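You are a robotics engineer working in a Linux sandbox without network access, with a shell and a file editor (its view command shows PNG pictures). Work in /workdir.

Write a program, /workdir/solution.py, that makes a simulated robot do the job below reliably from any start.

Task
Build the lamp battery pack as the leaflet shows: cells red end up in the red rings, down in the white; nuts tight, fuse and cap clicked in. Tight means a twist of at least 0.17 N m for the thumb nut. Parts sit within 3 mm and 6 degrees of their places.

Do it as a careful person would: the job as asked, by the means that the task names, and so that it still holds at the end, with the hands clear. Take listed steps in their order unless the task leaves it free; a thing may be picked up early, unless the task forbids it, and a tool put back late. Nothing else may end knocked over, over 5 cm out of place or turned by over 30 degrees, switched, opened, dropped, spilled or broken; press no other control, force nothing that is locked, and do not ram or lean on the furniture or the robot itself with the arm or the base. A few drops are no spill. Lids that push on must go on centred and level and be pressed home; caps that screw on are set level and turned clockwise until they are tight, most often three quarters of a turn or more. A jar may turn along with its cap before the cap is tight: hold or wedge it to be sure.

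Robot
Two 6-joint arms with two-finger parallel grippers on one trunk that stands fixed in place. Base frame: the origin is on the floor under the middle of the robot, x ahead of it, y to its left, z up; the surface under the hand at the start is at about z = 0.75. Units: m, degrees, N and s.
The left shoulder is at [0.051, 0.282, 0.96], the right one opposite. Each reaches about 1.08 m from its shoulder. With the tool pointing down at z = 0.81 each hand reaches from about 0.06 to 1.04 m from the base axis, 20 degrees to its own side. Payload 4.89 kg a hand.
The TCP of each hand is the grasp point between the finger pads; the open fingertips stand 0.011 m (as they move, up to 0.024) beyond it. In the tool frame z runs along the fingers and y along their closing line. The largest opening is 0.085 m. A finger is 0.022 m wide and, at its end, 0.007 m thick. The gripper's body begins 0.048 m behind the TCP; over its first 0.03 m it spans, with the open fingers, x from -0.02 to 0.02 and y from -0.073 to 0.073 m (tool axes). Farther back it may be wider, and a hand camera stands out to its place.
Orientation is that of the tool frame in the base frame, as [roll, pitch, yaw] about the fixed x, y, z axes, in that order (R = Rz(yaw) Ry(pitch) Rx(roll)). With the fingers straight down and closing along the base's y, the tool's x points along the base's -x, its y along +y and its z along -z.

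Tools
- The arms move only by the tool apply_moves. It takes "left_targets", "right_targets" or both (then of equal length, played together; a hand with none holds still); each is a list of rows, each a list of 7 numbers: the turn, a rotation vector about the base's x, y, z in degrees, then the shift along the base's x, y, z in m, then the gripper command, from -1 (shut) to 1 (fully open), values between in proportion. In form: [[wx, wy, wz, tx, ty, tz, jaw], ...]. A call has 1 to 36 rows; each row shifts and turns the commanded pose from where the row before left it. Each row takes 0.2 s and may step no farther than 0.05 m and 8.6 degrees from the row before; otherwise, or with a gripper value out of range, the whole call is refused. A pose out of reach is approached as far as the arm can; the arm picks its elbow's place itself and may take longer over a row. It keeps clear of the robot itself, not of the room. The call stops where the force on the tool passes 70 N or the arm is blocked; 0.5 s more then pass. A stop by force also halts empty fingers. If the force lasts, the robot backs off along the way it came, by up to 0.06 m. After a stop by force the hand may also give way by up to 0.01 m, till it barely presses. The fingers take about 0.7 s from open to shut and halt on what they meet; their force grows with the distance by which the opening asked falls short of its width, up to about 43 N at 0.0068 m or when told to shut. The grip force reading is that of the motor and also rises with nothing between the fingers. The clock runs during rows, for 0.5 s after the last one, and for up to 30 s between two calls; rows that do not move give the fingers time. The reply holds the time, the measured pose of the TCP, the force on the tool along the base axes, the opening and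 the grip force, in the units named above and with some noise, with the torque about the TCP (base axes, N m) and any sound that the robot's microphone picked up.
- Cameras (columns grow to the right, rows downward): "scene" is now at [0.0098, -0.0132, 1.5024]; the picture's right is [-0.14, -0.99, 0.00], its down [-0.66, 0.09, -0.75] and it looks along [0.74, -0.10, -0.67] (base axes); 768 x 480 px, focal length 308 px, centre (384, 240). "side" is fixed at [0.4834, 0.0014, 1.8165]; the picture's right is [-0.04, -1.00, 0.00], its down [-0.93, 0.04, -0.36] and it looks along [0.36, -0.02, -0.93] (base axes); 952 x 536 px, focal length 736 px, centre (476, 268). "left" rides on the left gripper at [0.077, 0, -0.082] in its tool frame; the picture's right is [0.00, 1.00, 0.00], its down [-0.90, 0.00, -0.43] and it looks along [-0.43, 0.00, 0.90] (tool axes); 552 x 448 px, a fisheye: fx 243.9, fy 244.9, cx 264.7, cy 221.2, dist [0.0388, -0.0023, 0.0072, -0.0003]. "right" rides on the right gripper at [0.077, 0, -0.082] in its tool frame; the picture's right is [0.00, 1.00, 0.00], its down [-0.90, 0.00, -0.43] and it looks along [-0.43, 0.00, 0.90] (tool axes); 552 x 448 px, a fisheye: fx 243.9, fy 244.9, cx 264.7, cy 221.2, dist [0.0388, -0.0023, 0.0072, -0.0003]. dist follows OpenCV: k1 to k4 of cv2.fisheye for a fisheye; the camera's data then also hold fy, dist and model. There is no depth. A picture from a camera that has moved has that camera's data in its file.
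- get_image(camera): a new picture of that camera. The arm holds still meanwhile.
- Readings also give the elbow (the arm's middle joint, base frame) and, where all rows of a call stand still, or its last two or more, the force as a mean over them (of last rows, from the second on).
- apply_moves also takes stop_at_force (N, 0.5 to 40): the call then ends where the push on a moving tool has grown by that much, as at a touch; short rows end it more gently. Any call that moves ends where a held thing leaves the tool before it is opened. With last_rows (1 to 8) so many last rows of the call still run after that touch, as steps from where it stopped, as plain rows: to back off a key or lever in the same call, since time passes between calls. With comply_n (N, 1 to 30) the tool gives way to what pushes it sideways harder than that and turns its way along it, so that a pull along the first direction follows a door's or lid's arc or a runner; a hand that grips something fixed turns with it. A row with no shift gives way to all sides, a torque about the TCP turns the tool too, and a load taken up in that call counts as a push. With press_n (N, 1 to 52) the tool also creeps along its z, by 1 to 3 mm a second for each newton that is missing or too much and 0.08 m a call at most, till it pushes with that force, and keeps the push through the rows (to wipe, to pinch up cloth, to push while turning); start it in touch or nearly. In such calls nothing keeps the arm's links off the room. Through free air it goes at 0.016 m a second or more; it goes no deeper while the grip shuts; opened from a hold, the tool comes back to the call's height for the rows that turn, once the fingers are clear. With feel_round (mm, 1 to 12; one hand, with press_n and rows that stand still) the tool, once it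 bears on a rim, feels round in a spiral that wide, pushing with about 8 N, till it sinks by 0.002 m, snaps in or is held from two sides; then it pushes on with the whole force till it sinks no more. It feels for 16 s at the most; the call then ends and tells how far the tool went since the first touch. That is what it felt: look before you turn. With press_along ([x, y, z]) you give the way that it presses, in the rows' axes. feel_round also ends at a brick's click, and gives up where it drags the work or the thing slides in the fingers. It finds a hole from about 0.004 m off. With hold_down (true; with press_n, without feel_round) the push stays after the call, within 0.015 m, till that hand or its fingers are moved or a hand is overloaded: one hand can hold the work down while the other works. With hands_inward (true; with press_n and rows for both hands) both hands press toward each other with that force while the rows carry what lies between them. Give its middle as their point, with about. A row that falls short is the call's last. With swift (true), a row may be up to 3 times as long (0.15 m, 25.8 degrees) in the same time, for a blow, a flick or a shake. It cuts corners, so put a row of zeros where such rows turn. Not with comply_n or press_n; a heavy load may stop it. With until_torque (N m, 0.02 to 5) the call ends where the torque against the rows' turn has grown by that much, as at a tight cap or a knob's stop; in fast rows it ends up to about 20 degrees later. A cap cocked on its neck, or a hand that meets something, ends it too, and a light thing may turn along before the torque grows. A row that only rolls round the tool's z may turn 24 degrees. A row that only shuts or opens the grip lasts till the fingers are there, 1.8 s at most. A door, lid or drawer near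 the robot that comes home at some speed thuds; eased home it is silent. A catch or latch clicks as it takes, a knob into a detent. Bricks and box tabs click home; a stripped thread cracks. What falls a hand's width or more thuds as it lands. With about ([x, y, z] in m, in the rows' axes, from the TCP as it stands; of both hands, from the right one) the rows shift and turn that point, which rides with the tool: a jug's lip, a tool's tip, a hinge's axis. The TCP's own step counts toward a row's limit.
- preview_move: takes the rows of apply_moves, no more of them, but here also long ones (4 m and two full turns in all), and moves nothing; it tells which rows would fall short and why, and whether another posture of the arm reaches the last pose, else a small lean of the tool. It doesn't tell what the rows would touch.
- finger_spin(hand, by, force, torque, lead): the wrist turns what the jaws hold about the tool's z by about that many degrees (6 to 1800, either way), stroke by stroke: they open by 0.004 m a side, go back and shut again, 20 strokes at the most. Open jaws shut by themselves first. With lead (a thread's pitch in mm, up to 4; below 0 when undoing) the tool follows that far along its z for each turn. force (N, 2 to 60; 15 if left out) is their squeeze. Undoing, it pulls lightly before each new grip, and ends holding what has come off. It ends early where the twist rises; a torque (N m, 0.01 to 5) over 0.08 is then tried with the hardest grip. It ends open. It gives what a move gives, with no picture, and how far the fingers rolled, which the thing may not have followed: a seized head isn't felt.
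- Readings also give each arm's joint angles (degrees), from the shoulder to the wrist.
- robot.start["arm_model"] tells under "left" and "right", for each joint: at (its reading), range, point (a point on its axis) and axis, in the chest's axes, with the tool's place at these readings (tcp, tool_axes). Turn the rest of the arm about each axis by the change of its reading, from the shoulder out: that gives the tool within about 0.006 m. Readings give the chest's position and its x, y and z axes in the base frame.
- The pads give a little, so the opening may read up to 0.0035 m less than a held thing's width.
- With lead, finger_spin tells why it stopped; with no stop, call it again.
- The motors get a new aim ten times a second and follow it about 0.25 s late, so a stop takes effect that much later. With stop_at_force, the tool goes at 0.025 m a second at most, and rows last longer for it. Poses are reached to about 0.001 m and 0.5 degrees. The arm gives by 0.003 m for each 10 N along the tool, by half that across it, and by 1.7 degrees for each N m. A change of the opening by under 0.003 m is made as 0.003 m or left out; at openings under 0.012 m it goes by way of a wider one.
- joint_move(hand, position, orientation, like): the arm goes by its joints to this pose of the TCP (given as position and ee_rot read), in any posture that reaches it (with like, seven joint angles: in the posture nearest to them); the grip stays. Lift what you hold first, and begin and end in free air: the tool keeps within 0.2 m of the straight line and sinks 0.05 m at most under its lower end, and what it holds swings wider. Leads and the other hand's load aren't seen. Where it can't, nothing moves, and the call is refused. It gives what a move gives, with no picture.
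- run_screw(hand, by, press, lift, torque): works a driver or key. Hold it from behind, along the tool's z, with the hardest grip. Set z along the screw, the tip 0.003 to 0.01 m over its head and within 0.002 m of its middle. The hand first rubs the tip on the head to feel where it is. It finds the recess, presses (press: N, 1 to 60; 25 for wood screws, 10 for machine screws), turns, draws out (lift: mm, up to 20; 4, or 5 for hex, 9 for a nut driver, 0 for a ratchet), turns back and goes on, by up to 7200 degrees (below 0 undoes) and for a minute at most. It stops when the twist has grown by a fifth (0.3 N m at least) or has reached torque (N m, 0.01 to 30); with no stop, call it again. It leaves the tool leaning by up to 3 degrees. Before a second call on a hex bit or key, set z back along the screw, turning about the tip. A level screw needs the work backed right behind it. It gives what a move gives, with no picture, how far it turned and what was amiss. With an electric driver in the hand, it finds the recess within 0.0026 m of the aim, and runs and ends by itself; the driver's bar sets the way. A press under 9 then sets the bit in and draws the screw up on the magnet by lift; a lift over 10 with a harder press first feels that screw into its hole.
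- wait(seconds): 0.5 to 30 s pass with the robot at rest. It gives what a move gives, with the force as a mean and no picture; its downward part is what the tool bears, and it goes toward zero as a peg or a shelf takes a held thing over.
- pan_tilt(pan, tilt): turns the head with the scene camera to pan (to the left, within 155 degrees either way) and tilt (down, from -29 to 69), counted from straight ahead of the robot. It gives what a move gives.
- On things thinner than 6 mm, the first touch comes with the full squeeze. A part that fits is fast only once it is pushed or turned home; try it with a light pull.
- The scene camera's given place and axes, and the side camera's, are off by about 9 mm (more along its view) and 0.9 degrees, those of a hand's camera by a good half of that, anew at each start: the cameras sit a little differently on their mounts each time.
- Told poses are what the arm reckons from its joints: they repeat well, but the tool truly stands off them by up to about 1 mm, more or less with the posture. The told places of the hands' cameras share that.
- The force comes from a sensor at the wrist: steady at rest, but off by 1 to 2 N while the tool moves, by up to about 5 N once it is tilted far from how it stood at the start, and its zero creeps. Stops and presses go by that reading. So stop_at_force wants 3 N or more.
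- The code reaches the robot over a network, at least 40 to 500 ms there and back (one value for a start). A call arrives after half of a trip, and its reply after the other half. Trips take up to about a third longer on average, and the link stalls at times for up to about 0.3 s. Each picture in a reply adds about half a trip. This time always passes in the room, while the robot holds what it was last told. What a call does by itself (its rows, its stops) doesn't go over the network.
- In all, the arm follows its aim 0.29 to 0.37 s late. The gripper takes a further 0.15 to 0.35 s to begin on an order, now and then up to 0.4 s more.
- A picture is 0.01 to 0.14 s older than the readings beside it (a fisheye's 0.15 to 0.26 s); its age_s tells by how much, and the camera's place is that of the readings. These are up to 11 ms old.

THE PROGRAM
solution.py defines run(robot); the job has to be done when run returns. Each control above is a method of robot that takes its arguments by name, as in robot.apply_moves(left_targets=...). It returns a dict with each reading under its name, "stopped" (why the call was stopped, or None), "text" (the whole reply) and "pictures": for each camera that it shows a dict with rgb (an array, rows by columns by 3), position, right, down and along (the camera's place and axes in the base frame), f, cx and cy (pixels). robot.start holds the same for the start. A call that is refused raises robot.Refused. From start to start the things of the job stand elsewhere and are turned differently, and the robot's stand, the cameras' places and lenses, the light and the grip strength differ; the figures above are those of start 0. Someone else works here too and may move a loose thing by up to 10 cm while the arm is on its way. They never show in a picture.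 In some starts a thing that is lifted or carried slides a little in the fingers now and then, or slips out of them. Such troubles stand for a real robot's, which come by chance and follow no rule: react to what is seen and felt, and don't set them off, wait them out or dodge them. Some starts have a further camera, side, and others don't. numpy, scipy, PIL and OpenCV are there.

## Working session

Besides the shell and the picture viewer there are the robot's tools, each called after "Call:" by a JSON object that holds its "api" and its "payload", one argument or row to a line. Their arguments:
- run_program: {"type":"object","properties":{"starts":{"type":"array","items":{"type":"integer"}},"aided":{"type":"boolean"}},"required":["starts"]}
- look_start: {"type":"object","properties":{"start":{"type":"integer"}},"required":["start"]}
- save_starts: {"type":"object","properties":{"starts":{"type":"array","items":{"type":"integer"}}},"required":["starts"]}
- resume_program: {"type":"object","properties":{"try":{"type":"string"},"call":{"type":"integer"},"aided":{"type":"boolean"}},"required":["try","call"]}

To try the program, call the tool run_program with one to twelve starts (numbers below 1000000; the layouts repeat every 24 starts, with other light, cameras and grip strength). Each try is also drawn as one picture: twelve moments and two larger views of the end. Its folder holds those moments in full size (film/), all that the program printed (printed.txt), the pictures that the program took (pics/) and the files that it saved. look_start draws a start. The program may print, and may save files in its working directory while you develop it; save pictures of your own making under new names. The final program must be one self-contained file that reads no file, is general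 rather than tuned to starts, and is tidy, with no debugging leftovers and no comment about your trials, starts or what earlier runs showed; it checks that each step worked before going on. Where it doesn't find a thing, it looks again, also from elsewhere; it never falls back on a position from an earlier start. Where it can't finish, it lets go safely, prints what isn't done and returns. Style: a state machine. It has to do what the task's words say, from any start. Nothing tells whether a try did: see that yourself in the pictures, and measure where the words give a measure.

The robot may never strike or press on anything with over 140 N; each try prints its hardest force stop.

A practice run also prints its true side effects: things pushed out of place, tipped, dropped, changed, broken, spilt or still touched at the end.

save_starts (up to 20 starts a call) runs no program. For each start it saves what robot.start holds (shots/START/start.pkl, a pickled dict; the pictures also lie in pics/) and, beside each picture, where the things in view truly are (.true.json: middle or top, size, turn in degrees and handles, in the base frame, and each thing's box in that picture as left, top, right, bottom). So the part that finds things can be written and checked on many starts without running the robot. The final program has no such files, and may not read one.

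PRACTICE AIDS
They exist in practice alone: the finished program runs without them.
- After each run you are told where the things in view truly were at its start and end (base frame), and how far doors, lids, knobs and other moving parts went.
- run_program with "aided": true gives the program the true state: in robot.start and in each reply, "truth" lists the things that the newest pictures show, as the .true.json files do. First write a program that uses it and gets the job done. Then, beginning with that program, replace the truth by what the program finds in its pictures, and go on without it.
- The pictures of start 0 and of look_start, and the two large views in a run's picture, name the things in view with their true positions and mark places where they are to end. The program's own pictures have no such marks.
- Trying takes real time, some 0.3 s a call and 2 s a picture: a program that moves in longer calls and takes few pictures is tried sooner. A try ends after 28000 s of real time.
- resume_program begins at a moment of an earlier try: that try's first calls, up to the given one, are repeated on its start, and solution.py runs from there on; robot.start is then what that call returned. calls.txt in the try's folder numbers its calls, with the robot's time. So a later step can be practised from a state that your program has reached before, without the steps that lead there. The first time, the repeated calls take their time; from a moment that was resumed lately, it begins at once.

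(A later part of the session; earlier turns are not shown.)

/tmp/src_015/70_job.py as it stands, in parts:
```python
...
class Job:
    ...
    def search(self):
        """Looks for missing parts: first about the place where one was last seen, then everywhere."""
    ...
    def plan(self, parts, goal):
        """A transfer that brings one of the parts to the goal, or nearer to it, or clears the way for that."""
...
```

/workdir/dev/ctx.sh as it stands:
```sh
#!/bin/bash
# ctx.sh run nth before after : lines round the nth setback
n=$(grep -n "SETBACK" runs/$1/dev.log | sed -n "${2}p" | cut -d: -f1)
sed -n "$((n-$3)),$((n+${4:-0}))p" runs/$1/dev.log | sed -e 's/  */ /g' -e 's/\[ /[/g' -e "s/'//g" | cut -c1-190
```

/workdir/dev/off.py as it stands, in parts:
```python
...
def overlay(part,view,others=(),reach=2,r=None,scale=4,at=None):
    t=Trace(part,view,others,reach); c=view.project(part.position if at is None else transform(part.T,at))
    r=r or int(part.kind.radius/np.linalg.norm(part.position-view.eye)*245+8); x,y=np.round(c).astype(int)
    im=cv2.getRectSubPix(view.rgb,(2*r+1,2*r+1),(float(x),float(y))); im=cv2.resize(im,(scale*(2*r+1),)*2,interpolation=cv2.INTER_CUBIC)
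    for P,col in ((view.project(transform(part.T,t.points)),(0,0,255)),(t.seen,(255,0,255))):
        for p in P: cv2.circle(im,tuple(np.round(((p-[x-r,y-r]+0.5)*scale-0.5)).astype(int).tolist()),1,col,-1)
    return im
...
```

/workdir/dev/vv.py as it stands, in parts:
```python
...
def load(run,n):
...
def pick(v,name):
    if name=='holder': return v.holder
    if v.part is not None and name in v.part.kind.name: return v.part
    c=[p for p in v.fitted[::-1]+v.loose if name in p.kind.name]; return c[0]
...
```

```bash
cd /workdir && for s in 0 7; do n=$(grep -n "PLAN thumb" runs/015_start$s/dev.log | head -1 | cut -d: -f1); sed -n "$n,\$p" runs/015_start$s/dev.log | grep -v " look$" | sed -e 's/  */ /g' -e 's/\[ /[/g' -e "s/'//g" | cut -c1-260 | awk '/== (insert|tighten|verify|press|release)/{p=1} /== (approach|grasp|carry|search)/{p=0} p'; break; done
```

```text
== insert at call 348 t757
 track thumb nut met 0.52 [-0.3 -60.4 113.7] moved [0.1 -0. 0.4] [0. 0.1 0. ] err [-0.3 -0.4 0.7] truetilt 0 yaw 17.0
 fit cover met 0.97 [-0.1 0.4 25.8] moved [-0. 0.2 1.1] [0. 0. 0.1] err [-0.1 0.4 -0.2] truetilt 0 yaw -90.0
 fit holder met 0.95 [-0.3 -0.3 -0.4] moved [-0.1 -0.7 -0.3] [-0. -0. -0.1] err [-0.3 -0.3 0.1] truetilt 0 yaw -90.0
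 350 t759 r rows2 [-0.4 -60.4 132.3] F [0.1 -0.2 -0.1] w24.0 h42.2 
 351 t761 r rows6 {sf: 5} [-0.6 -60.3 109.5] F [-0.1 -0.2 0.3] w24.0 h19.4 
 track thumb nut met 0.50 [-0.6 -60.5 91. ] moved [0. -0.1 -0.2] [0.1 -0.1 0. ] err [-0.6 -0.5 0. ] truetilt 1 yaw 17.0
 fit cover met 0.98 [-0.2 0.3 25.8] moved [-0.1 -0.1 -0. ] [0. -0. -0.1] err [-0.2 0.3 -0.2] truetilt 0 yaw -90.0
 fit holder met 0.92 [-0.4 -0.8 -0.5] moved [-0. -0.4 -0.1] [-0. -0. 0.] err [-0.4 -0.8 -0. ] truetilt 0 yaw -90.0
 353 t762 r rows2 [-0.6 -60.6 107.2] F [0. -0.1 0.2] w24.0 h16.7 
 354 t765 r rows10 {sf: 5} [-0.2 -60.4 96.6] F [0.7 0.1 1.2] w24.0 h6.1 [TOUCH 10]
== release at call 354 t765
 355 t766 r rows1 [-0.2 -60.4 96.6] F [0.1 0.1 0.9] w33.5 
 356 t768 r rows5 [-0.4 -60.4 126.4] F [-0.1 -0.4 0.3] w33.5 
== verify at call 356 t768
 fit cover met 0.99 [-0.4 0. 25.9] moved [-0.2 -0.3 0.1] [0. 0. -0.1] err [-0.4 0. -0.1] truetilt 0 yaw -90.0
 fit holder met 0.93 [-0.6 -1.4 -0.5] moved [-0.1 -0.3 -0. ] [-0. -0. 0.] err [-0.6 -1.4 0. ] truetilt 0 yaw -90.0
 fit thumb nut met 0.51 [-0.1 -60. 77.8] moved [0.7 1.4 1.3] [-0.2 -0.6 0. ] err [-0.1 0. -0.2] truetilt 0 yaw 17.0
== choose at call 357 t768
== tighten at call 357 t768
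 358 t771 r rows9 [-0.5 -61.4 124.3] F [0.2 -0.1 0.2] w33.5 
 fit cover met 0.98 [-0.4 -0.1 25.8] moved [-0. -0.1 -0.1] [0. 0. -0.] err [-0.4 -0.1 -0.2] truetilt 0 yaw -90.0
 fit holder met 0.97 [-1.2 -1.7 -0.4] moved [-0.5 -0.1 0.1] [0. 0. -0.1] err [-1.2 -1.7 0.1] truetilt 0 yaw -90.0
 360 t772 r rows2 [-1.8 -62.1 118.7] F [0.3 0.1 0.9] w33.5 
 361 t774 r rows7 {sf: 5} [-1.7 -61. 94.3] F [0. 0. 0.6] w33.5 
stopped: None keys {stopped: None, fingers rolled: 1040.0, strokes: 7} torque [0.05, -0.04, 0.01]
 362 t839 r rows0 {hand: right, by: 1800, torque: 0.3, lead: 1.0} [0. -61.1 92.2] F [-0.1 -0.3 0.3] w35.2 [fingers rolled: 1040.0, strokes: 7]
 363 t840 r rows2 [0. -60.9 93.3] F [0.1 -0.5 0.3] w35.2 
stopped: None keys {stopped: None, fingers rolled: 900.0, strokes: 6} torque [0.08, 0.03, 0.02]
 364 t903 r rows0 {hand: right, by: 1800, torque: 0.3, lead: 1.0} [0.2 -61. 90.6] F [0.2 -0.6 0.5] w35.2 [fingers rolled: 900.0, strokes: 6]
 365 t904 r rows2 [0. -60.6 93.9] F [0.3 -0.5 -0.1] w35.2 
stopped: the twist at the wrist rose to the torque asked for keys {stopped: the twist at the wrist rose to the torque asked for, fingers rolled: 227.0, strokes: 4} torque [0.04, 0.01, 0.02]
 366 t939 r rows0 {hand: right, by: 1800, torque: 0.3, lead: 1.0} [-0.9 -61. 93.6] F [0.1 -0.3 0.4] w35.2 [fingers rolled: 227.0, strokes: 4, stopped: the twist at the wrist rose to the torque asked for]
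 367 t941 r rows1 [-0.9 -61. 93.6] F [0. -0.4 0.5] w32.4 
 368 t942 r rows5 [-1.1 -61. 124.3] F [0. 0.1 -0.2] w32.4 
== verify at call 368 t942
 fit cover met 0.93 [-0.4 -0.3 25.6] moved [0. -0.2 -0.2] [-0. -0. -0.5] err [0.6 -0.3 -0.4] truetilt 0 yaw -90.0
 fit holder met 0.00 [-1.2 -1.8 -0.7] moved [0. 0. 0.] [0. 0. 0.] err [-1.2 -0.8 -0.2] truetilt 0 yaw -90.0
 fit thumb nut met 0.65 [-0.6 -60.7 71.9] moved [1.4 1.1 0.1] [0.9 -0.4 0. ] err [0.4 0.3 -0.1] truetilt 0 yaw 4.0
== choose at call 369 t942
 PLAN thumb nut right [-57. -419.2 -26.2] -> [-0.3 58.2 77.8] seat cost 2.5 tilts [38, 7] camera -165 hold [2.8 0. -21.1]
== insert at call 382 t976
 track thumb nut met 0.68 [-0.6 58. 113.9] moved [-0.1 -0.1 -0.3] [0.1 -0.2 -0. ] err [1.4 1. -2.1] truetilt 1 yaw -75.0
 fit cover met 0.98 [-0.7 -0.4 25.6] moved [-0.3 -0.1 0. ] [0. 0. 0.3] err [0.3 -0.4 -0.4] truetilt 0 yaw -90.0
 fit holder met 0.73 [-0.7 -1. -0.8] moved [0.7 0.9 -0.1] [-0. 0. 0.3] err [-0.7 -0. -0.3] truetilt 0 yaw -90.0
 384 t978 r rows2 [-4.8 57.4 137.4] F [0. 0. -0.7] w24.0 h42.0 
 385 t979 r rows6 {sf: 5} [-4.7 58. 114.7] F [0.1 0.3 -0.4] w24.0 h19.3 
 track thumb nut met 0.58 [-0.3 59.4 91.6] moved [-0.1 -0.1 0.4] [0.1 -0.2 -0. ] err [1.7 0.4 -1.4] truetilt 1 yaw -74.0
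 fit cover met 0.99 [-0.5 -0.3 25.7] moved [0.1 0.1 0.1] [-0. 0. 0.] err [0.5 -0.3 -0.3] truetilt 0 yaw -90.0
 fit holder met 0.00 [-0.6 -1. -0.6] moved [0. 0. 0.] [0. 0. 0.] err [-0.6 0. -0.1] truetilt 0 yaw -90.0
 387 t981 r rows2 [-4.6 57.7 111.9] F [0.1 0.5 -0.3] w24.0 h16.9 
 388 t983 r rows10 {sf: 5} [-3.8 58. 106.6] F [1.3 0.9 0.5] w24.0 h11.6 [TOUCH 8]
 389 t984 r rows3 [-6.9 57.4 109.4] F [0.5 0.5 -0.8] w24.0 h14.4 
 390 t986 r rows8 {sf: 5} [-6. 57.5 107.5] F [0.3 0.6 -0.1] w24.0 h12.5 [TOUCH 6]
 391 t987 r rows3 [-4.1 58.1 110.5] F [0.3 0.3 -0.8] w24.0 h15.5 
 392 t989 r rows9 {sf: 5} [-3.2 58.2 105.7] F [0.7 1.1 0.9] w24.0 h10.7 [TOUCH 7]
 393 t990 r rows3 [-5.4 58.1 109.2] F [0.4 0.4 -0.8] w24.0 h14.2 
 394 t992 r rows8 {sf: 5} [-5.1 57.9 107.4] F [0.5 0.5 0.2] w24.0 h12.4 [TOUCH 5]
 395 t993 r rows3 [-5.2 57.9 110.2] F [0.5 0.5 -0.6] w24.0 h15.2 
 396 t995 r rows9 {sf: 5} [-5.3 57. 107.4] F [0.2 0.7 1.1] w24.0 h12.4 [TOUCH 6]
 397 t996 r rows3 [-6.5 57.3 110. ] F [0.5 0.5 -1. ] w24.0 h15.0 
 398 t998 r rows9 {sf: 5} [-6.4 57.2 107.4] F [0.1 0.4 0. ] w24.0 h12.4 [TOUCH 6]
 399 t1000 r rows3 [-2.9 57.9 110.1] F [0.3 0.3 -0.7] w24.0 h15.1 
 400 t1002 r rows9 {sf: 5} [-2.8 58.6 100.4] F [-0.4 0.3 3.2] w24.0 h5.4 
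== release at call 400 t1002
 401 t1003 r rows1 [-2.8 58.5 98.3] F [0.1 0.5 0.6] w33.5 
 402 t1005 r rows5 [-2.8 58.6 128.5] F [-0.1 0.8 -0.5] w33.5 
== verify at call 402 t1005
 fit cover met 1.00 [-0.7 -0.3 25.6] moved [-0.2 0. -0.1] [0. 0. 0.1] err [0.3 -0.3 -0.4] truetilt 0 yaw -90.0
 fit holder met 0.00 [-0.8 -1. -0.7] moved [0. 0. 0.] [0. 0. 0.] err [-0.8 0. -0.2] truetilt 0 yaw -90.0
 fit thumb nut met 0.49 [0.6 59.5 77.6] moved [1.2 0.5 1.4] [-0.6 0.9 -0. ] err [0.6 0.5 -0.4] truetilt 0 yaw -74.0
== choose at call 403 t1005
== tighten at call 403 t1005
 404 t1008 r rows10 [-0.4 59. 123.4] F [-0.1 0.1 0.5] w33.5 
 fit cover met 1.00 [-0.7 -0.3 25.6] moved [0. -0. 0.] [0. 0. 0.] err [0.3 -0.3 -0.4] truetilt 0 yaw -90.0
 fit holder met 0.00 [-0.8 -1. -0.7] moved [0. 0. 0.] [0. 0. 0.] err [-0.8 0. -0.2] truetilt 0 yaw -90.0
 406 t1010 r rows2 [-0.6 58.8 119.1] F [0. 0.1 0.7] w33.5 
 407 t1012 r rows7 {sf: 5} [-0.4 58.7 93.7] F [0. 0.1 0.6] w33.5 
stopped: None keys {stopped: None, fingers rolled: 1060.0, strokes: 7} torque [0.01, -0.05, 0.0]
 408 t1076 r rows0 {hand: right, by: 1800, torque: 0.3, lead: 1.0} [-0.7 59.6 91.8] F [-0.2 -0.2 0.5] w35.2 [fingers rolled: 1060.0, strokes: 7]
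 409 t1078 r rows2 [-0.4 59.4 93.8] F [0. -0.2 0.2] w35.2 
stopped: None keys {stopped: None, fingers rolled: 900.0, strokes: 6} torque [0.02, -0.07, 0.0]
 410 t1139 r rows0 {hand: right, by: 1800, torque: 0.3, lead: 1.0} [-0.7 58.5 91. ] F [-0.5 -0.2 0.2] w35.2 [fingers rolled: 900.0, strokes: 6]
 411 t1140 r rows2 [-0.7 58.3 93.4] F [-0.1 0. -0.1] w35.2 
stopped: the twist at the wrist rose to the torque asked for keys {stopped: the twist at the wrist rose to the torque asked for, fingers rolled: 201.0, strokes: 4} torque [0.08, -0.05, 0.0]
 412 t1175 r rows0 {hand: right, by: 1800, torque: 0.3, lead: 1.0} [-0.5 59.4 92.6] F [-0.4 -0.5 0.3] w35.2 [fingers rolled: 201.0, strokes: 4, stopped: the twist at the wrist rose to the torque asked for]
 413 t1176 r rows1 [-0.5 59.4 92.6] F [-0.5 -0.3 0.4] w35.2 
 414 t1178 r rows5 [-0.4 59.7 122.5] F [-0.4 -0.2 -0.2] w32.4 
== verify at call 414 t1178
 fit cover met 0.99 [-0.6 -0.1 25.6] moved [0.1 0.2 0. ] [0. 0. 0.1] err [0.4 -0.1 -0.4] truetilt 0 yaw -90.0
 fit holder met 0.00 [-0.7 -0.7 -0.7] moved [0. 0. 0.] [0. 0. 0.] err [-0.7 -0.7 -0.2] truetilt 0 yaw -90.0
 fit thumb nut met 0.53 [-0.2 59.8 72. ] moved [0.5 0.5 0.2] [0.3 0.2 -0. ] err [-0.2 -0.2 -0. ] truetilt 0 yaw -89.0
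== choose at call 415 t1178
== tighten at call 415 t1178
 416 t1181 r rows11 [-0.9 -60.9 123.8] F [-0.4 0.2 0.2] w32.4 
 fit cover met 1.00 [-0.5 0. 25.9] moved [0. 0.1 0.2] [0. 0. 0.] err [0.5 0. -0.1] truetilt 0 yaw -90.0
 fit holder met 0.00 [-0.6 -0.6 -0.5] moved [0. 0. 0.] [0. 0. 0.] err [-0.6 -0.6 0. ] truetilt 0 yaw -90.0
 418 t1182 r rows2 [-0.9 -60.6 118.8] F [-0.3 0. 0.8] w32.4 
 419 t1185 r rows7 {sf: 5} [0.1 -61.1 93.3] F [-0.3 0.1 0.5] w32.4 
stopped: the twist at the wrist rose to the torque asked for keys {stopped: the twist at the wrist rose to the torque asked for, fingers rolled: 8.0, strokes: 2} torque [0.07, -0.1, 0.01]
 420 t1197 r rows0 {hand: right, by: 1800, torque: 0.3, lead: 1.0} [0.2 -60.8 93.5] F [-0.6 -0.5 0.6] w36.4 [fingers rolled: 8.0, strokes: 2, stopped: the twist at the wrist rose to the torque asked for]
 421 t1199 r rows1 [0.2 -60.8 93.5] F [-0.5 -0.6 0.7] w33.2 
 422 t1200 r rows5 [0.1 -60.8 123.6] F [-0.6 -0.3 -0.3] w33.2 
== verify at call 422 t1200
 fit cover met 1.00 [-0.5 -0.1 25.7] moved [0.1 -0.1 -0.2] [0. 0. -0.] err [0.5 -0.1 -0.3] truetilt 0 yaw -90.0
 fit holder met 0.00 [-0.6 -0.7 -0.7] moved [0. 0. 0.] [0. 0. 0.] err [-0.5 -0.7 -0.2] truetilt 0 yaw -90.0
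 fit thumb nut met 0.63 [-0.1 -60.4 71.7] moved [0.4 0.4 -0.1] [0.6 0.2 -0. ] err [0.9 -0.4 -0.3] truetilt 0 yaw 4.0
== choose at call 423 t1200
 PLAN socket cap left [-91.4 359.5 -6.3] -> [-0.4 -0.1 85.7] seat cost 6.7 tilts [8, 7] camera 150 hold [6. 0. 22.8]
== insert at call 437 t1237
 track socket cap met 0.62 [-0.7 0.5 117.2] moved [-0. 0.5 -0.7] [0.1 0. -0. ] err [0.5 0.4 -1.8] truetilt 0 yaw -120.0
 fit cover met 0.98 [-0.5 0.3 25.6] moved [-0.1 0.4 -0.1] [-0. -0. -0.] err [0.5 0.3 -0.4] truetilt 0 yaw -90.0
 fit holder met 0.00 [-0.6 -0.4 -0.8] moved [0. 0. 0.] [0. 0. 0.] err [-0.6 -0.4 -0.3] truetilt 0 yaw -90.0
 439 t1239 l rows4 {sf: 5} [5.7 -4.4 125.5] F [-0.6 -0.2 -0.4] w22.0 h16.5 
 track socket cap met 0.60 [0.5 -1. 102.4] moved [0.2 0.3 -0.3] [0.1 -0. -0. ] err [0.7 -0.1 -1.6] truetilt 0 yaw -120.0
 fit cover met 0.99 [-0.7 -0.1 25.5] moved [-0.1 -0.4 -0.1] [-0. -0. -0.] err [0.3 -0.1 -0.5] truetilt 0 yaw -90.0
 fit holder met 0.00 [-0.7 -0.8 -0.8] moved [0. 0. 0.] [0. 0. 0.] err [-0.7 -0.8 -0.3] truetilt 0 yaw -90.0
 441 t1241 l rows2 [4.5 -3.1 122.4] F [-0.3 0. -0.1] w22.0 h13.8 
 442 t1244 l rows12 {sf: 5} [4.6 -3.6 111.8] F [0.1 -0.5 0.5] w22.0 h3.2 [TOUCH 12]
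 443 t1246 l rows6 {press_n: 18} [4.4 -3.8 110.7] F [-0.3 -2.4 17.7] w22.0 h2.1 [heard: snap]
 444 t1248 l rows6 {press_n: 2} [4.4 -3.8 110.7] F [3.3 -4. 2.7] w22.0 h2.1 
== release at call 444 t1248
 445 t1249 l rows1 [4.4 -3.8 110.7] F [-0.1 -0.2 -0.4] w32.4 
 446 t1251 l rows5 [4.4 -2.7 138.7] F [-0.7 0. -0.6] w32.4 
== verify at call 446 t1251
 fit cover met 0.98 [-0.4 0.2 25.7] moved [0.2 0.3 0.1] [-0. -0. -0.] err [0.6 0.2 -0.3] truetilt 0 yaw -90.0
 fit holder met 0.00 [-0.5 -0.4 -0.7] moved [0. 0. 0.] [0. 0. 0.] err [0.5 -0.4 -0.2] truetilt 0 yaw -90.0
 fit socket cap met 0.63 [-1. 0.2 87.2] moved [-0.6 -0. 1.5] [-2. -1.1 0. ] err [0.3 -0.1 -1.8] truetilt 0 yaw -120.0
== choose at call 447 t1251
== finish at call 447 t1251
 448 t1259 l rows36 [-442.9 558.1 292.1] F [0.5 0. -0.4] w32.4 
 449 t1260 l rows2 [-442.8 558.2 292.1] F [-0.1 -0.1 -0.3] w32.4 
cpu 84.526912949
```

```bash
cd /workdir && cat > dev/t_seq.py <<'EOF'
"""one line for each insertion of a kind: touch heights and holder errors"""
import sys,re
for run in sys.argv[2:]:
    L=open(f'/workdir/runs/{run}/dev.log').read().split('\n'); kind=''; st=''; out=[]
    for i,l in enumerate(L):
        if 'PLAN' in l:
            m=re.match(r'\s*PLAN (.*) (left|right) \[(.*?)\] -> \[(.*?)\] (\w+) cost (\S+) tilts \[(.*?)\] camera (\S+)',l); kind=m[1]; plan=m
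        if l.startswith('=='):
            if st=='insert' and out: print(run[9:],call,plan[2][0],'cam',plan[8],'t',plan[7].replace(' ',''),' '.join(out),'' if 'release' in l else 'FAIL'); out=[]
            st=l.split()[1]; call=l.split()[4]
        if st=='insert' and sys.argv[1] in kind:
            e=re.search(r'met (\S+).*err \[(.*?)\]',l)
            if e and '-v' not in sys.argv[0]:
                v=[float(x) for x in e[2].split()]; w=l.split()
                if i+3<len(L) and any('TOUCH' in x or "'sf'" in x and 'look' not in y for x,y in zip(L[i+1:i+5],L[i+2:i+6])): out.append(f"{'L' if w[0]=='track' else w[1][0].upper()}{e[1][1:]}({v[0]:.1f},{v[1]:.1f})")
            h=re.search(r' h(-?[\d.]+)',l)
            if h and 'sf' in l and 'look' not in L[i+1]: out.append(h[1])
            if h and 'press_n' in l: out.append(('f' if 'feel' in l else 'p')+h[1]+('!' if 'snap' in l else ''))
EOF
R=$(cd runs; ls -d 015_*); for k in plate cover fuse circuit cap; do echo "-- $k"; python3 dev/t_seq.py $k $R | cut -c1-230; done
```

```text
-- plate
0 306 r cam -90 t 0,0 L.92(-0.6,0.6) H.00(0.0,0.3) 0.5 
1 304 r cam -90 t 1,0 L.91(-0.2,0.3) H.00(-0.4,-0.0) -0.1 
11 314 r cam -91 t 0,0 L.92(-0.3,-0.3) H.00(0.3,0.1) -0.3 
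12 598 r cam -90 t 0,0 L.89(0.0,-0.1) H.00(0.1,-0.3) -0.2 
15 328 r cam -90 t 0,0 L.80(0.1,1.1) H.00(-0.0,0.3) 0.7 
2 327 l cam 90 t 7,8 L.76(-0.3,0.2) H.53(-0.1,2.8) 33.9 f18.3 L.74(-0.6,-0.5) H.10(0.8,4.4) 33.8 f26.0 L.74(0.0,-0.0) H.53(0.5,2.7) 33.5 f27.5 FAIL
2 372 l cam 93 t 7,8 L.76(0.2,-0.2) H.54(0.4,4.5) 33.9 f33.7 L.78(-0.4,-0.3) H.00(0.4,4.6) 33.8 f20.4 L.64(0.1,0.5) H.62(-1.2,3.6) 34.3 f32.2 FAIL
2 418 l cam 94 t 7,8 L.75(0.4,-0.2) H.54(-1.3,4.3) 33.6 f33.3 L.77(-0.1,0.3) H.62(-1.3,4.5) 33.8 f33.4 L.76(-0.1,-0.1) H.00(-1.3,5.2) 33.4 f33.3 FAIL
2 466 l cam 93 t 8,8 L.79(-0.5,-0.5) H.00(-1.3,5.2) 33.5 f33.0 L.76(-0.6,-0.5) H.70(-1.1,2.2) 33.9 f20.6 L.77(-0.2,0.0) H.60(-1.1,2.9) 33.4 f25.5 FAIL
2 511 l cam 94 t 8,8 L.77(0.4,-0.7) H.38(-1.2,4.4) 34.1 f33.3 L.76(0.1,0.3) H.00(-1.2,4.4) 33.0 f25.3 L.76(-0.1,0.1) H.69(-1.2,3.6) 33.8 f25.6 FAIL
2 557 l cam 94 t 8,8 L.78(-0.4,-0.4) H.00(-1.2,4.2) 33.5 f33.0 L.77(-0.5,-0.6) H.00(-1.2,4.2) 33.7 f33.4 L.78(-0.0,-0.4) H.00(-1.2,4.2) 33.3 f28.2 FAIL
2 602 l cam 94 t 8,8 L.75(-0.3,-0.5) H.00(-1.3,4.7) 33.8 f33.6 L.77(0.3,-0.0) H.00(-1.3,4.7) 33.7 f33.1 L.76(-0.2,-0.4) H.00(-1.3,4.7) 33.5 f25.7 FAIL
23 545 r cam -90 t 1,0 L.91(-0.2,0.3) H.00(0.5,-0.0) 18.1 f-0.7 
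38 500 r cam -90 t 0,0 L.57(0.1,0.6) H.00(0.0,-0.3) -0.8 
7 375 r cam -90 t 0,0 L.93(-0.0,0.2) H.00(-0.3,-0.1) -0.3 
9 343 r cam -90 t 0,0 L.87(-0.3,-0.2) H.00(0.2,-0.4) 0.3 
-- cover
0 327 r cam 180 t 0,0 L.97(-0.2,-0.3) H.00(0.0,0.0) 0.5 
1 326 r cam 165 t 7,8 L.96(-0.4,-0.2) H.00(-0.5,-0.1) 0.2 
11 335 r cam 179 t 0,0 L.97(0.2,0.6) H.00(-0.4,0.3) 0.8 
12 619 r cam 135 t 0,0 L.94(-0.1,-1.0) H.00(0.1,0.2) -0.0 
15 349 r cam -150 t 8,8 L.98(0.4,0.2) H.00(0.1,-0.1) 0.2 
23 569 r cam -179 t 0,0 L.96(0.4,-0.2) H.00(-0.4,-0.4) 0.0 
38 522 r cam -105 t 8,7 L.84(0.5,0.4) H.00(0.0,-0.4) -0.5 
7 396 r cam -120 t 7,7 L.75(-0.3,0.3) H.00(-0.5,-0.0) -0.5 
9 365 r cam 180 t 0,0 L.97(-0.1,-0.2) H.00(0.2,-0.6) 0.2 
-- fuse
0 274 r cam -90 t 60,30 L.43(-0.5,0.8) H.52(-0.2,1.2) 6.4 p0.1! p0.2 
1 271 r cam 90 t 45,45 L.92(0.9,0.5) H.66(-0.3,-0.3) 3.7 p0.4 p-3.3! p-2.8 
11 277 r cam -90 t 52,37 L.47(-0.2,2.9) H.82(1.2,0.7) 7.8 7.8 6.2 p5.4 p-0.9! p-0.4 
12 564 r cam 90 t 45,45 L.00(0.1,-1.0) H.57(-0.5,-1.0) 4.6 p-1.8! p-1.5 
15 296 r cam -90 t 60,30 L.45(0.1,1.9) H.68(0.1,1.2) 6.4 p0.2! p0.4 
2 294 r cam -90 t 60,30 L.42(-0.3,0.3) H.77(0.1,0.6) 6.8 p0.2! p0.4 
23 507 r cam -90 t 56,30 L.43(0.9,2.0) H.77(1.1,0.9) 7.7 8.0 6.2 p2.9 p-3.7! p-3.2 
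38 468 r cam -90 t 60,30 L.43(0.8,-0.8) H.78(0.5,-0.0) 6.2 p0.4! p0.4 
7 339 r cam -90 t 60,30 L.44(0.0,2.3) H.59(-0.5,-0.3) 7.6 7.3 5.4 p2.9 p-2.7! p-2.3 
9 305 r cam -90 t 52,37 L.44(-0.3,2.7) H.78(0.3,-0.2) 7.7 7.4 5.7 p3.3 p-3.3! p-2.8 
-- circuit
0 248 l cam 180 t 15,15 L.95(0.4,-0.4) H.86(0.4,0.1) 1.7 
1 245 l cam -180 t 15,15 L.97(-0.6,0.2) H.85(-0.2,-0.3) 1.4 
11 253 r cam 180 t 15,15 L.89(0.6,-0.2) H.76(-0.3,-0.2) 1.3 
12 298 l cam -180 t 15,15 L.00(-0.1,-0.8) H.79(0.3,-0.2) 1.7 
15 247 l cam 180 t 15,15 L.89(-0.5,0.4) H.86(-0.2,-0.1) 19.9 1.9 
2 267 l cam -180 t 15,15 L.98(-1.0,0.6) H.80(-0.5,0.0) 20.4 0.9 
21 298 l cam 180 t 15,15 L.85(-0.7,0.5) H.76(0.3,0.4) 1.4 
23 341 r cam -180 t 23,22 L.00(-0.6,-0.5) H.79(-0.2,-0.6) 18.3 21.0 20.7 1.0 
38 367 l cam 180 t 15,15 L.97(0.5,-0.8) H.89(0.2,-0.0) 19.5 20.0 0.3 
7 295 l cam 180 t 15,15 L.95(1.7,0.4) H.80(0.5,0.5) 0.1 
9 280 l cam 180 t 15,15 L.95(0.0,-0.4) H.88(0.5,-0.5) 0.5 
-- cap
0 437 l cam 150 t 8,7 L.60(0.7,-0.1) C.99(0.3,-0.1) H.00(-0.7,-0.8) 3.2 p2.1! p2.1 
1 429 l cam 165 t 8,8 L.65(-0.1,0.0) C.98(0.7,0.5) H.00(1.5,-0.2) 4.0 p3.8 p2.4! p2.4 
11 453 r cam -165 t 8,7 L.59(0.0,0.4) C.00(-0.1,0.4) H.00(0.4,0.4) 3.7 p3.5 p2.4! p2.4 
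12 714 l cam 150 t 15,15 L.44(0.4,0.0) C.98(0.2,-0.5) H.00(0.3,-1.3) 7.8 4.0 p2.8! p2.8 
23 692 r cam -165 t 8,7 L.69(-0.3,-0.8) C.99(-0.2,-0.3) H.00(-0.4,-1.1) 7.7 4.3 p3.3! p3.3 
38 620 l cam 165 t 0,0 L.55(-0.7,0.1) C.99(0.4,0.2) H.00(-1.4,0.0) 4.5 p3.5! p3.5 
7 497 l cam 165 t 0,0 L.41(0.4,-0.2) C.99(-0.3,0.5) H.00(-0.0,0.5) 6.7 7.7 7.2 7.4 3.1 p2.9 p0.8! p0.9 
9 501 l cam 150 t 15,15 L.56(0.2,-0.2) C.98(0.3,-0.2) H.00(0.9,0.6) 3.5 p2.2! p2.2 
```

```bash
cd /workdir/dev && cat vm.py | head -40; cat t_grip.py | head -40
```

```text
"""vm.py run:call ... raw crops round the fingers"""
from vv import *
ims=[]
for a in sys.argv[1:]:
    r,n=a.split(':'); v=load(r,int(n)); im=cv2.resize(np.ascontiguousarray(v.rgb[110:400,140:400]),None,fx=1.6,fy=1.6,interpolation=cv2.INTER_CUBIC)
    cv2.putText(im,a[4:],(4,14),0,0.5,(255,255,0)); ims.append(im)
ims+=[np.zeros_like(ims[0])]*(-len(ims)%4*(len(ims)>4))
cv2.imwrite('/tmp/vv.png',np.vstack([np.hstack(ims[i:i+4]) for i in range(0,len(ims),4)])[...,::-1])
"""relative error (load - holder) at the last look before the first descent, for ways of tracking"""
from t_hold import *
def ortho(T): return pose(T[:3,3],Rotation.from_matrix(T[:3,:3]).as_matrix())
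def cases(runs,kind):
    for run in runs:
        for H in holds(run):
            V=[load(run,n) for n in H[:3]]
            if len(V)==3 and V[0].hand.load.kind is kind and V[2].state=='insert': yield run,H,V
def variant(V,usual,which):
    g=V[0].hand.grip
    for k in which:
        v=V[k]; h=v.hand; p=Part(h.load.kind,h.T@g); fit(p,[v],v.others(h.load),*usual,(3,2),h.T[:3,:3]); g=inverse(h.T)@p.T
    return g
if __name__=='__main__':
    VAR={'none':(None,()),'cur':(((0.6,0.15,0.4),(0.3,0.7,0.3)),(0,1,2)),'first':(((0.6,0.15,0.4),(0.3,0.7,0.3)),(0,)),'last':(((0.6,0.15,0.4),(0.3,0.7,0.3)),(2,)),
      'lastT':(((0.5,0.15,0.2),(0.2,0.2,0.2)),(2,)),'firstT':(((0.5,0.15,0.2),(0.2,0.2,0.2)),(0,))}
    E={k:[] for k in VAR}; meta=[]
    for run,H,V in cases(sys.argv[2:],KN[sys.argv[1]]):
        v=V[2]; h=v.hand; c,t=true_of(v,h.load); hold=Part(HOLDER,ortho(v.holder.T)); ch,_=true_of(v,hold)
        if c is None or ch is None: continue
        fit(hold,[v],v.others(v.holder),(1.2,1.2,0.5),(0.05,0.05,0.8),(3,2)); eh=mid(hold)-ch
        ex=unit(h.T[:3,0]*(1,1,0)); ey=cross(EZ,ex)
        for k,(u,w) in VAR.items():
            e=mid(Part(h.load.kind,h.T@variant(V,u,w)))-c-eh; E[k].append(np.array([e@ex,e@ey,e[2]])*1e3)
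        meta.append((run[4:],H[2],h.side[0],round(h.load.axis[2]),round(angle_between(h.T[:3,2],-EZ))))
    up=np.array([m[3] for m in meta])
    for k in E:
        e=np.array(E[k]); ok=np.abs(np.array(E['none'])).max(1)<5
        for s in (1,-1):
            m=ok&(up==s)
            if m.any(): print(k,s,m.sum(),'mean',e[m].mean(0).round(2).tolist(),'sd',e[m].std(0).round(2).tolist(),'max',np.abs(e[m]).max(0))
    pickle.dump((E,meta),open('/tmp/grip.pkl','wb'))
    for m,a,b in zip(meta,E['none'],E['cur']):
        if max(abs(a[0]),abs(b[0]))>1.1: print(m,a,b)
```

```bash
cd /workdir && dev/ctx.sh 015_start15 1 22 30 | grep -v " look$"; echo; for s in 7 11; do grep -B4 "SETBACK the socket" runs/015_start$s/dev.log | cut -c1-170; done; grep -A40 "SETBACK the socket" runs/015_start23/dev.log | grep -v "rows\| look$" | cut -c1-170 | head; grep -B4 "SETBACK the socket" runs/015_start23/dev.log | cut -c1-170; for s in 0 1 9 12 38; do grep "fit socket cap" runs/015_start$s/dev.log | tail -1| cut -c1-170; done; cat dev/vv.py
```

```text
== tighten at call 384 t869
 385 t872 r rows9 [-4.9 -60.8 123.6] F [-0.8 0. -0.1] w33.6 
 fit cover met 0.98 [-0.9 -0.2 25.8] moved [0.1 0.1 -0.1] [0. 0. 0.] err [0.1 -0.2 -0.2] truetilt 0 yaw 90.0
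 fit holder met 0.87 [-2.9 -0.9 -0.5] moved [-0. 0.3 0. ] [-0. 0. -0.] err [-1.9 -1. 0. ] truetilt 0 yaw -90.0
 387 t874 r rows2 [-5. -60.8 118.9] F [-0.9 0.8 0. ] w33.6 
 388 t876 r rows7 {sf: 5} [-5.1 -61.1 93.6] F [-1.4 0.8 0.2] w33.6 
stopped: None keys {stopped: None, fingers rolled: 1040.0, strokes: 7} torque [-0.05, -0.23, 0.01]
 389 t940 r rows0 {hand: right, by: 1800, torque: 0.3, lead: 1.0} [-0.4 -60.4 91.6] F [-1.6 0.5 -0.3] w35.7 [fingers rolled: 1040.0, strokes: 7]
 390 t941 r rows2 [-0.3 -60.6 93.7] F [-1.5 0.2 -0.9] w32.4 
stopped: None keys {stopped: None, fingers rolled: 900.0, strokes: 6} torque [-0.12, -0.17, -0.02]
 391 t1003 r rows0 {hand: right, by: 1800, torque: 0.3, lead: 1.0} [-0.3 -61.4 90.8] F [-1.1 1. -0.1] w35.1 [fingers rolled: 900.0, strokes: 6]
 392 t1004 r rows2 [-0.5 -61.4 93.8] F [-1.2 0.8 -0.6] w35.1 
stopped: the twist at the wrist rose to the torque asked for keys {stopped: the twist at the wrist rose to the torque asked for, fingers rolled: 203.0, strokes: 4} torque [-0.08, -0.22, -0.0
 393 t1038 r rows0 {hand: right, by: 1800, torque: 0.3, lead: 1.0} [0.3 -61. 94. ] F [-1.6 0.7 0.1] w35.7 [fingers rolled: 203.0, strokes: 4, stopped: the twist at the wrist rose to the torq
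 394 t1040 r rows1 [0.3 -61. 94. ] F [-1.5 0.7 -0.1] w32.4 
 395 t1042 r rows5 [-0.1 -61.2 124.2] F [-2. 0.5 -0.6] w32.4 
== verify at call 395 t1042
 fit cover met 0.99 [-0.4 -0.8 25.9] moved [0.4 -0.6 0. ] [0. 0. 0.] err [0.6 0.2 -0.1] truetilt 0 yaw 90.0
 fit holder met 0.88 [-2.5 -1.5 -0.4] moved [0. -0. 0.] [-0. 0. -0.] err [-2.4 -0.5 0.1] truetilt 0 yaw -90.0
 fit thumb nut met 0.55 [-1.2 -60.6 73.1] moved [3.1 1. 1. ] [-0.2 1. 0. ] err [-0.2 0.4 1.1] truetilt 0 yaw 37.0
!! SETBACK the thumb nut is not seen in its seat
== recover at call 396 t1042
== choose at call 396 t1042
== search at call 396 t1042
 397 t1048 r rows25 [-1.1 -61.6 163.6] F [-0.9 0.5 -0.3] w85.2 
 399 t1052 r rows14 [-22.8 -107.3 156.9] F [-1.3 0.6 1.5] w85.2 
 401 t1056 r rows14 [-19.3 -67.4 163.5] F [-0.8 0. -0.2] w85.2 
 403 t1060 r rows14 [-48.7 -39.5 156.5] F [-1.8 -0.1 1.8] w85.2 
 405 t1064 r rows14 [-0.8 -60.9 163.8] F [-2.1 0.3 -0.2] w85.2 
 missing []
== choose at call 406 t1064
 PLAN thumb nut right [-126.2 -420.2 -25.4] -> [-4.3 -61.5 78.1] seat cost 4.3 tilts [59, 45] camera -165 hold [-14.4 0. 14.4]
== approach at call 406 t1064
 407 t1083 r rows28 [-128.2 -437.2 39.4] F [-1.3 0.3 1.2] w33.6 
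 409 t1088 r rows18 [-128.2 -437.5 30.3] F [-1.7 -0.1 1.1] w33.6 
 fit thumb nut met 0.46 [-126. -421. -26.3] moved [0.1 -0.9 -0.9] [-0.1 0. 0.8] err [-2. -0. -0.3] truetilt 90 yaw 178.0
 fit thumb nut met 0.47 [-126.3 -421. -26.6] moved [-0.1 -0.8 -1.2] [-13.1 0.5 3.5] err [-2.3 0. -0.6] truetilt 90 yaw 178.0
 fit thumb nut met 0.49 [-126.1 -421.1 -26.5] moved [0.2 -0.2 0.1] [-0.7 0.1 -1. ] err [-2.1 -0.1 -0.5] truetilt 90 yaw 178.0
 fit thumb nut met 0.47 [-125. -420.9 -25.8] moved [1. 0.1 0.6] [-0.2 0. 0.4] err [-1. 0.1 0.2] truetilt 90 yaw 178.0
== choose at call 410 t1088
 PLAN thumb nut right [-126. -421. -26.3] -> [-4.3 -61.5 78.1] seat cost 3.8 tilts [52, 37] camera -165 hold [-13.6 0. 15.2]
== approach at call 410 t1088
 411 t1102 r rows19 [-127.2 -435.7 42.5] F [-1.2 0.1 0.5] w33.6 

  517 look
      fit cover met 0.99 [-0.5  0.5 25.9] moved [-0.2  0.  -0.3] [-0. -0. -0.] err [-0.5  0.5 -0.1] truetilt 0 yaw -91.0
      fit holder met 0.00 [-0.2  0.4 -0.6] moved [0. 0. 0.] [0. 0. 0.] err [-0.3  0.5 -0.1] truetilt 0 yaw -91.0
      fit socket cap met 0.58 [-2.6  0.9 87.8] moved [-2.   0.2  1.8] [-0.8 -1.3  0. ] err [-2.3  0.7 -1.2] truetilt 0 yaw -105.0
!! SETBACK the socket cap is not seen in its seat
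  465 look
      fit cover met 1.00 [-0.1  0.5 25.5] moved [-0.   0.1 -0.4] [ 0.  -0.  -0.1] err [-0.1  0.5 -0.5] truetilt 0 yaw -91.0
      fit holder met 0.00 [ 0.3  1.5 -1.1] moved [0. 0. 0.] [0. 0. 0.] err [ 0.3  0.5 -0.6] truetilt 0 yaw -91.0
      fit socket cap met 0.62 [-2.4 -0.  88.7] moved [-2.3 -0.6  3.2] [ 0.  -2.6 -0. ] err [-2.   0.  -0.3] truetilt 0 yaw -120.0
!! SETBACK the socket cap is not seen in its seat
!! SETBACK the socket cap is not seen in its seat
== recover at call 704 t2167
== choose at call 704 t2167
== search at call 704 t2167
   missing []
== choose at call 714 t2189
!! SETBACK no way to fit a socket cap
== recover at call 714 t2189
== choose at call 714 t2189
!! SETBACK no way to fit a socket cap
  704 look
      fit cover met 1.00 [-0.9 -0.9 25.9] moved [0.3 0.3 0.1] [ 0. -0. -0.] err [ 0.1  0.  -0.1] truetilt 0 yaw 90.0
      fit holder met 0.00 [-1.2 -0.7 -0.9] moved [0. 0. 0.] [0. 0. 0.] err [-0.1 -0.8 -0.4] truetilt 0 yaw -90.0
      fit socket cap met 0.65 [-3.1 -1.8 88.1] moved [-2.3 -0.6  2.2] [ 0.8 -1.6 -0. ] err [-1.7 -0.7 -0.9] truetilt 0 yaw -120.0
!! SETBACK the socket cap is not seen in its seat
      fit socket cap met 0.63 [-1.   0.2 87.2] moved [-0.6 -0.   1.5] [-2.  -1.1  0. ] err [ 0.3 -0.1 -1.8] truetilt 0 yaw -120.0
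      fit socket cap met 0.63 [-0.6 -0.1 86.8] moved [-0.4 -0.4  1.2] [-0.8 -1.6 -0. ] err [-0.3 -0.2 -2.2] truetilt 0 yaw -105.0
      fit socket cap met 0.59 [ 0.4  0.3 86.2] moved [ 1.2 -0.8  0.4] [-0.2 -2.  -0. ] err [ 1.8 -0.9 -2.8] truetilt 0 yaw -120.0
      fit socket cap met 0.61 [-0.7  0.  86.7] moved [ 0.2 -0.6  0.8] [-1.1 -2.4 -0. ] err [ 0.7 -1.2 -2.3] truetilt 0 yaw -120.0
      fit socket cap met 0.73 [-1.  -0.6 86.8] moved [-0.7 -0.5  1.2] [-0.7 -0.4  0. ] err [ 0.2 -0.7 -2.2] truetilt 0 yaw -105.0
"""vv.py run kindname call...  : overlay of a part as believed at that look"""
from off import *
KN={k.name:k for k in KINDS+(HOLDER,)}
def load(run,n):
    d=pickle.load(open(f'/workdir/runs/{run}/v{n:04d}.pkl','rb')); S=d['snap']; link=OffLink(); H={s:Hand(link,s) for s in SIDES}
    loose=[Part(KN[k],T) for k,T in S['loose']]; seats=[s for st in leaflet_steps() for s in st]
    fitted=[Part(s.kind,T) for s,T in zip(seats,S['seats']) if T is not None]
    for side,jig,mount,grey,asked,ld,grip in S['hands']:
        h=H[side]; h.jig,h.mount,h.grey,h.grip=jig,mount,grey,grip; h.load=None if ld is None else loose[ld]
    h=H[d['cam']]; setpose(h,d['told'],d['w']); pic=dict(d['pic']); pic['rgb']=cv2.imdecode(pic['rgb'],1); v=View(h,pic)
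    v.holder=Part(HOLDER,S['holder']); v.loose,v.fitted,v.truth,v.y0=loose,fitted,d['truth'],S['y0']; v.part=None if S['part'] is None else loose[S['part']]; v.state=S['state']
    v.others=lambda *but: FIXTURES+[Solid(*b) for b in S['backdrop']]+[s for p in [v.holder]+loose+fitted if p not in but for s in p.solids()]
    return v
def pick(v,name):
    if name=='holder': return v.holder
    if v.part is not None and name in v.part.kind.name: return v.part
    c=[p for p in v.fitted[::-1]+v.loose if name in p.kind.name]; return c[0]
if __name__=='__main__':
    run,name=sys.argv[1:3]; ims=[]
    for n in sys.argv[3:]:
        v=load(run,int(n))
        if name=='raw': ims.append(v.rgb); continue
        p=pick(v,name); im=overlay(p,v,v.others(p),r=None,scale=4); im=cv2.resize(im,(500,500),interpolation=cv2.INTER_AREA); ims.append(im)
    rows=[np.hstack(ims[i:i+3]+[np.zeros_like(ims[0])]*(3-len(ims[i:i+3]))*(len(ims)>3)) for i in range(0,len(ims),3)]
    cv2.imwrite('/tmp/vv.png',np.vstack(rows)[...,::-1])
```

```bash
cd /workdir/dev && export OMP_NUM_THREADS=1 OPENBLAS_NUM_THREADS=1 && cat > vx.py <<'EOF'
"""vx.py run:kind:call ... overlays from several runs"""
from vv import *
ims=[]
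for a in sys.argv[1:]:
    run,name,n=a.split(':'); v=load(run,int(n))
    if name=='raw': im=cv2.resize(np.ascontiguousarray(v.rgb[:,52:500]),(500,500),interpolation=cv2.INTER_CUBIC)
    else: p=pick(v,name); im=cv2.resize(overlay(p,v,v.others(p),r=None,scale=4),(500,500),interpolation=cv2.INTER_AREA)
    cv2.putText(im,a[4:],(4,14),0,0.5,(255,255,0)); ims.append(im)
rows=[np.hstack(ims[i:i+3]+[np.zeros_like(ims[0])]*(3-len(ims[i:i+3]))*(len(ims)>3)) for i in range(0,len(ims),3)]
cv2.imwrite('/tmp/vv.png',np.vstack(rows)[...,::-1])
EOF
python3 vx.py 015_start2:holder:328 015_start2:raw:328 015_start11:cap:465 015_start23:cap:704 015_start7:fuse:343 015_start9:fuse:309; ls ../runs/015_start7/v034* ../runs/015_start9/v030*
```

```text
../runs/015_start7/v0340.pkl
../runs/015_start7/v0343.pkl
../runs/015_start9/v0304.pkl
../runs/015_start9/v0306.pkl
../runs/015_start9/v0309.pkl
```

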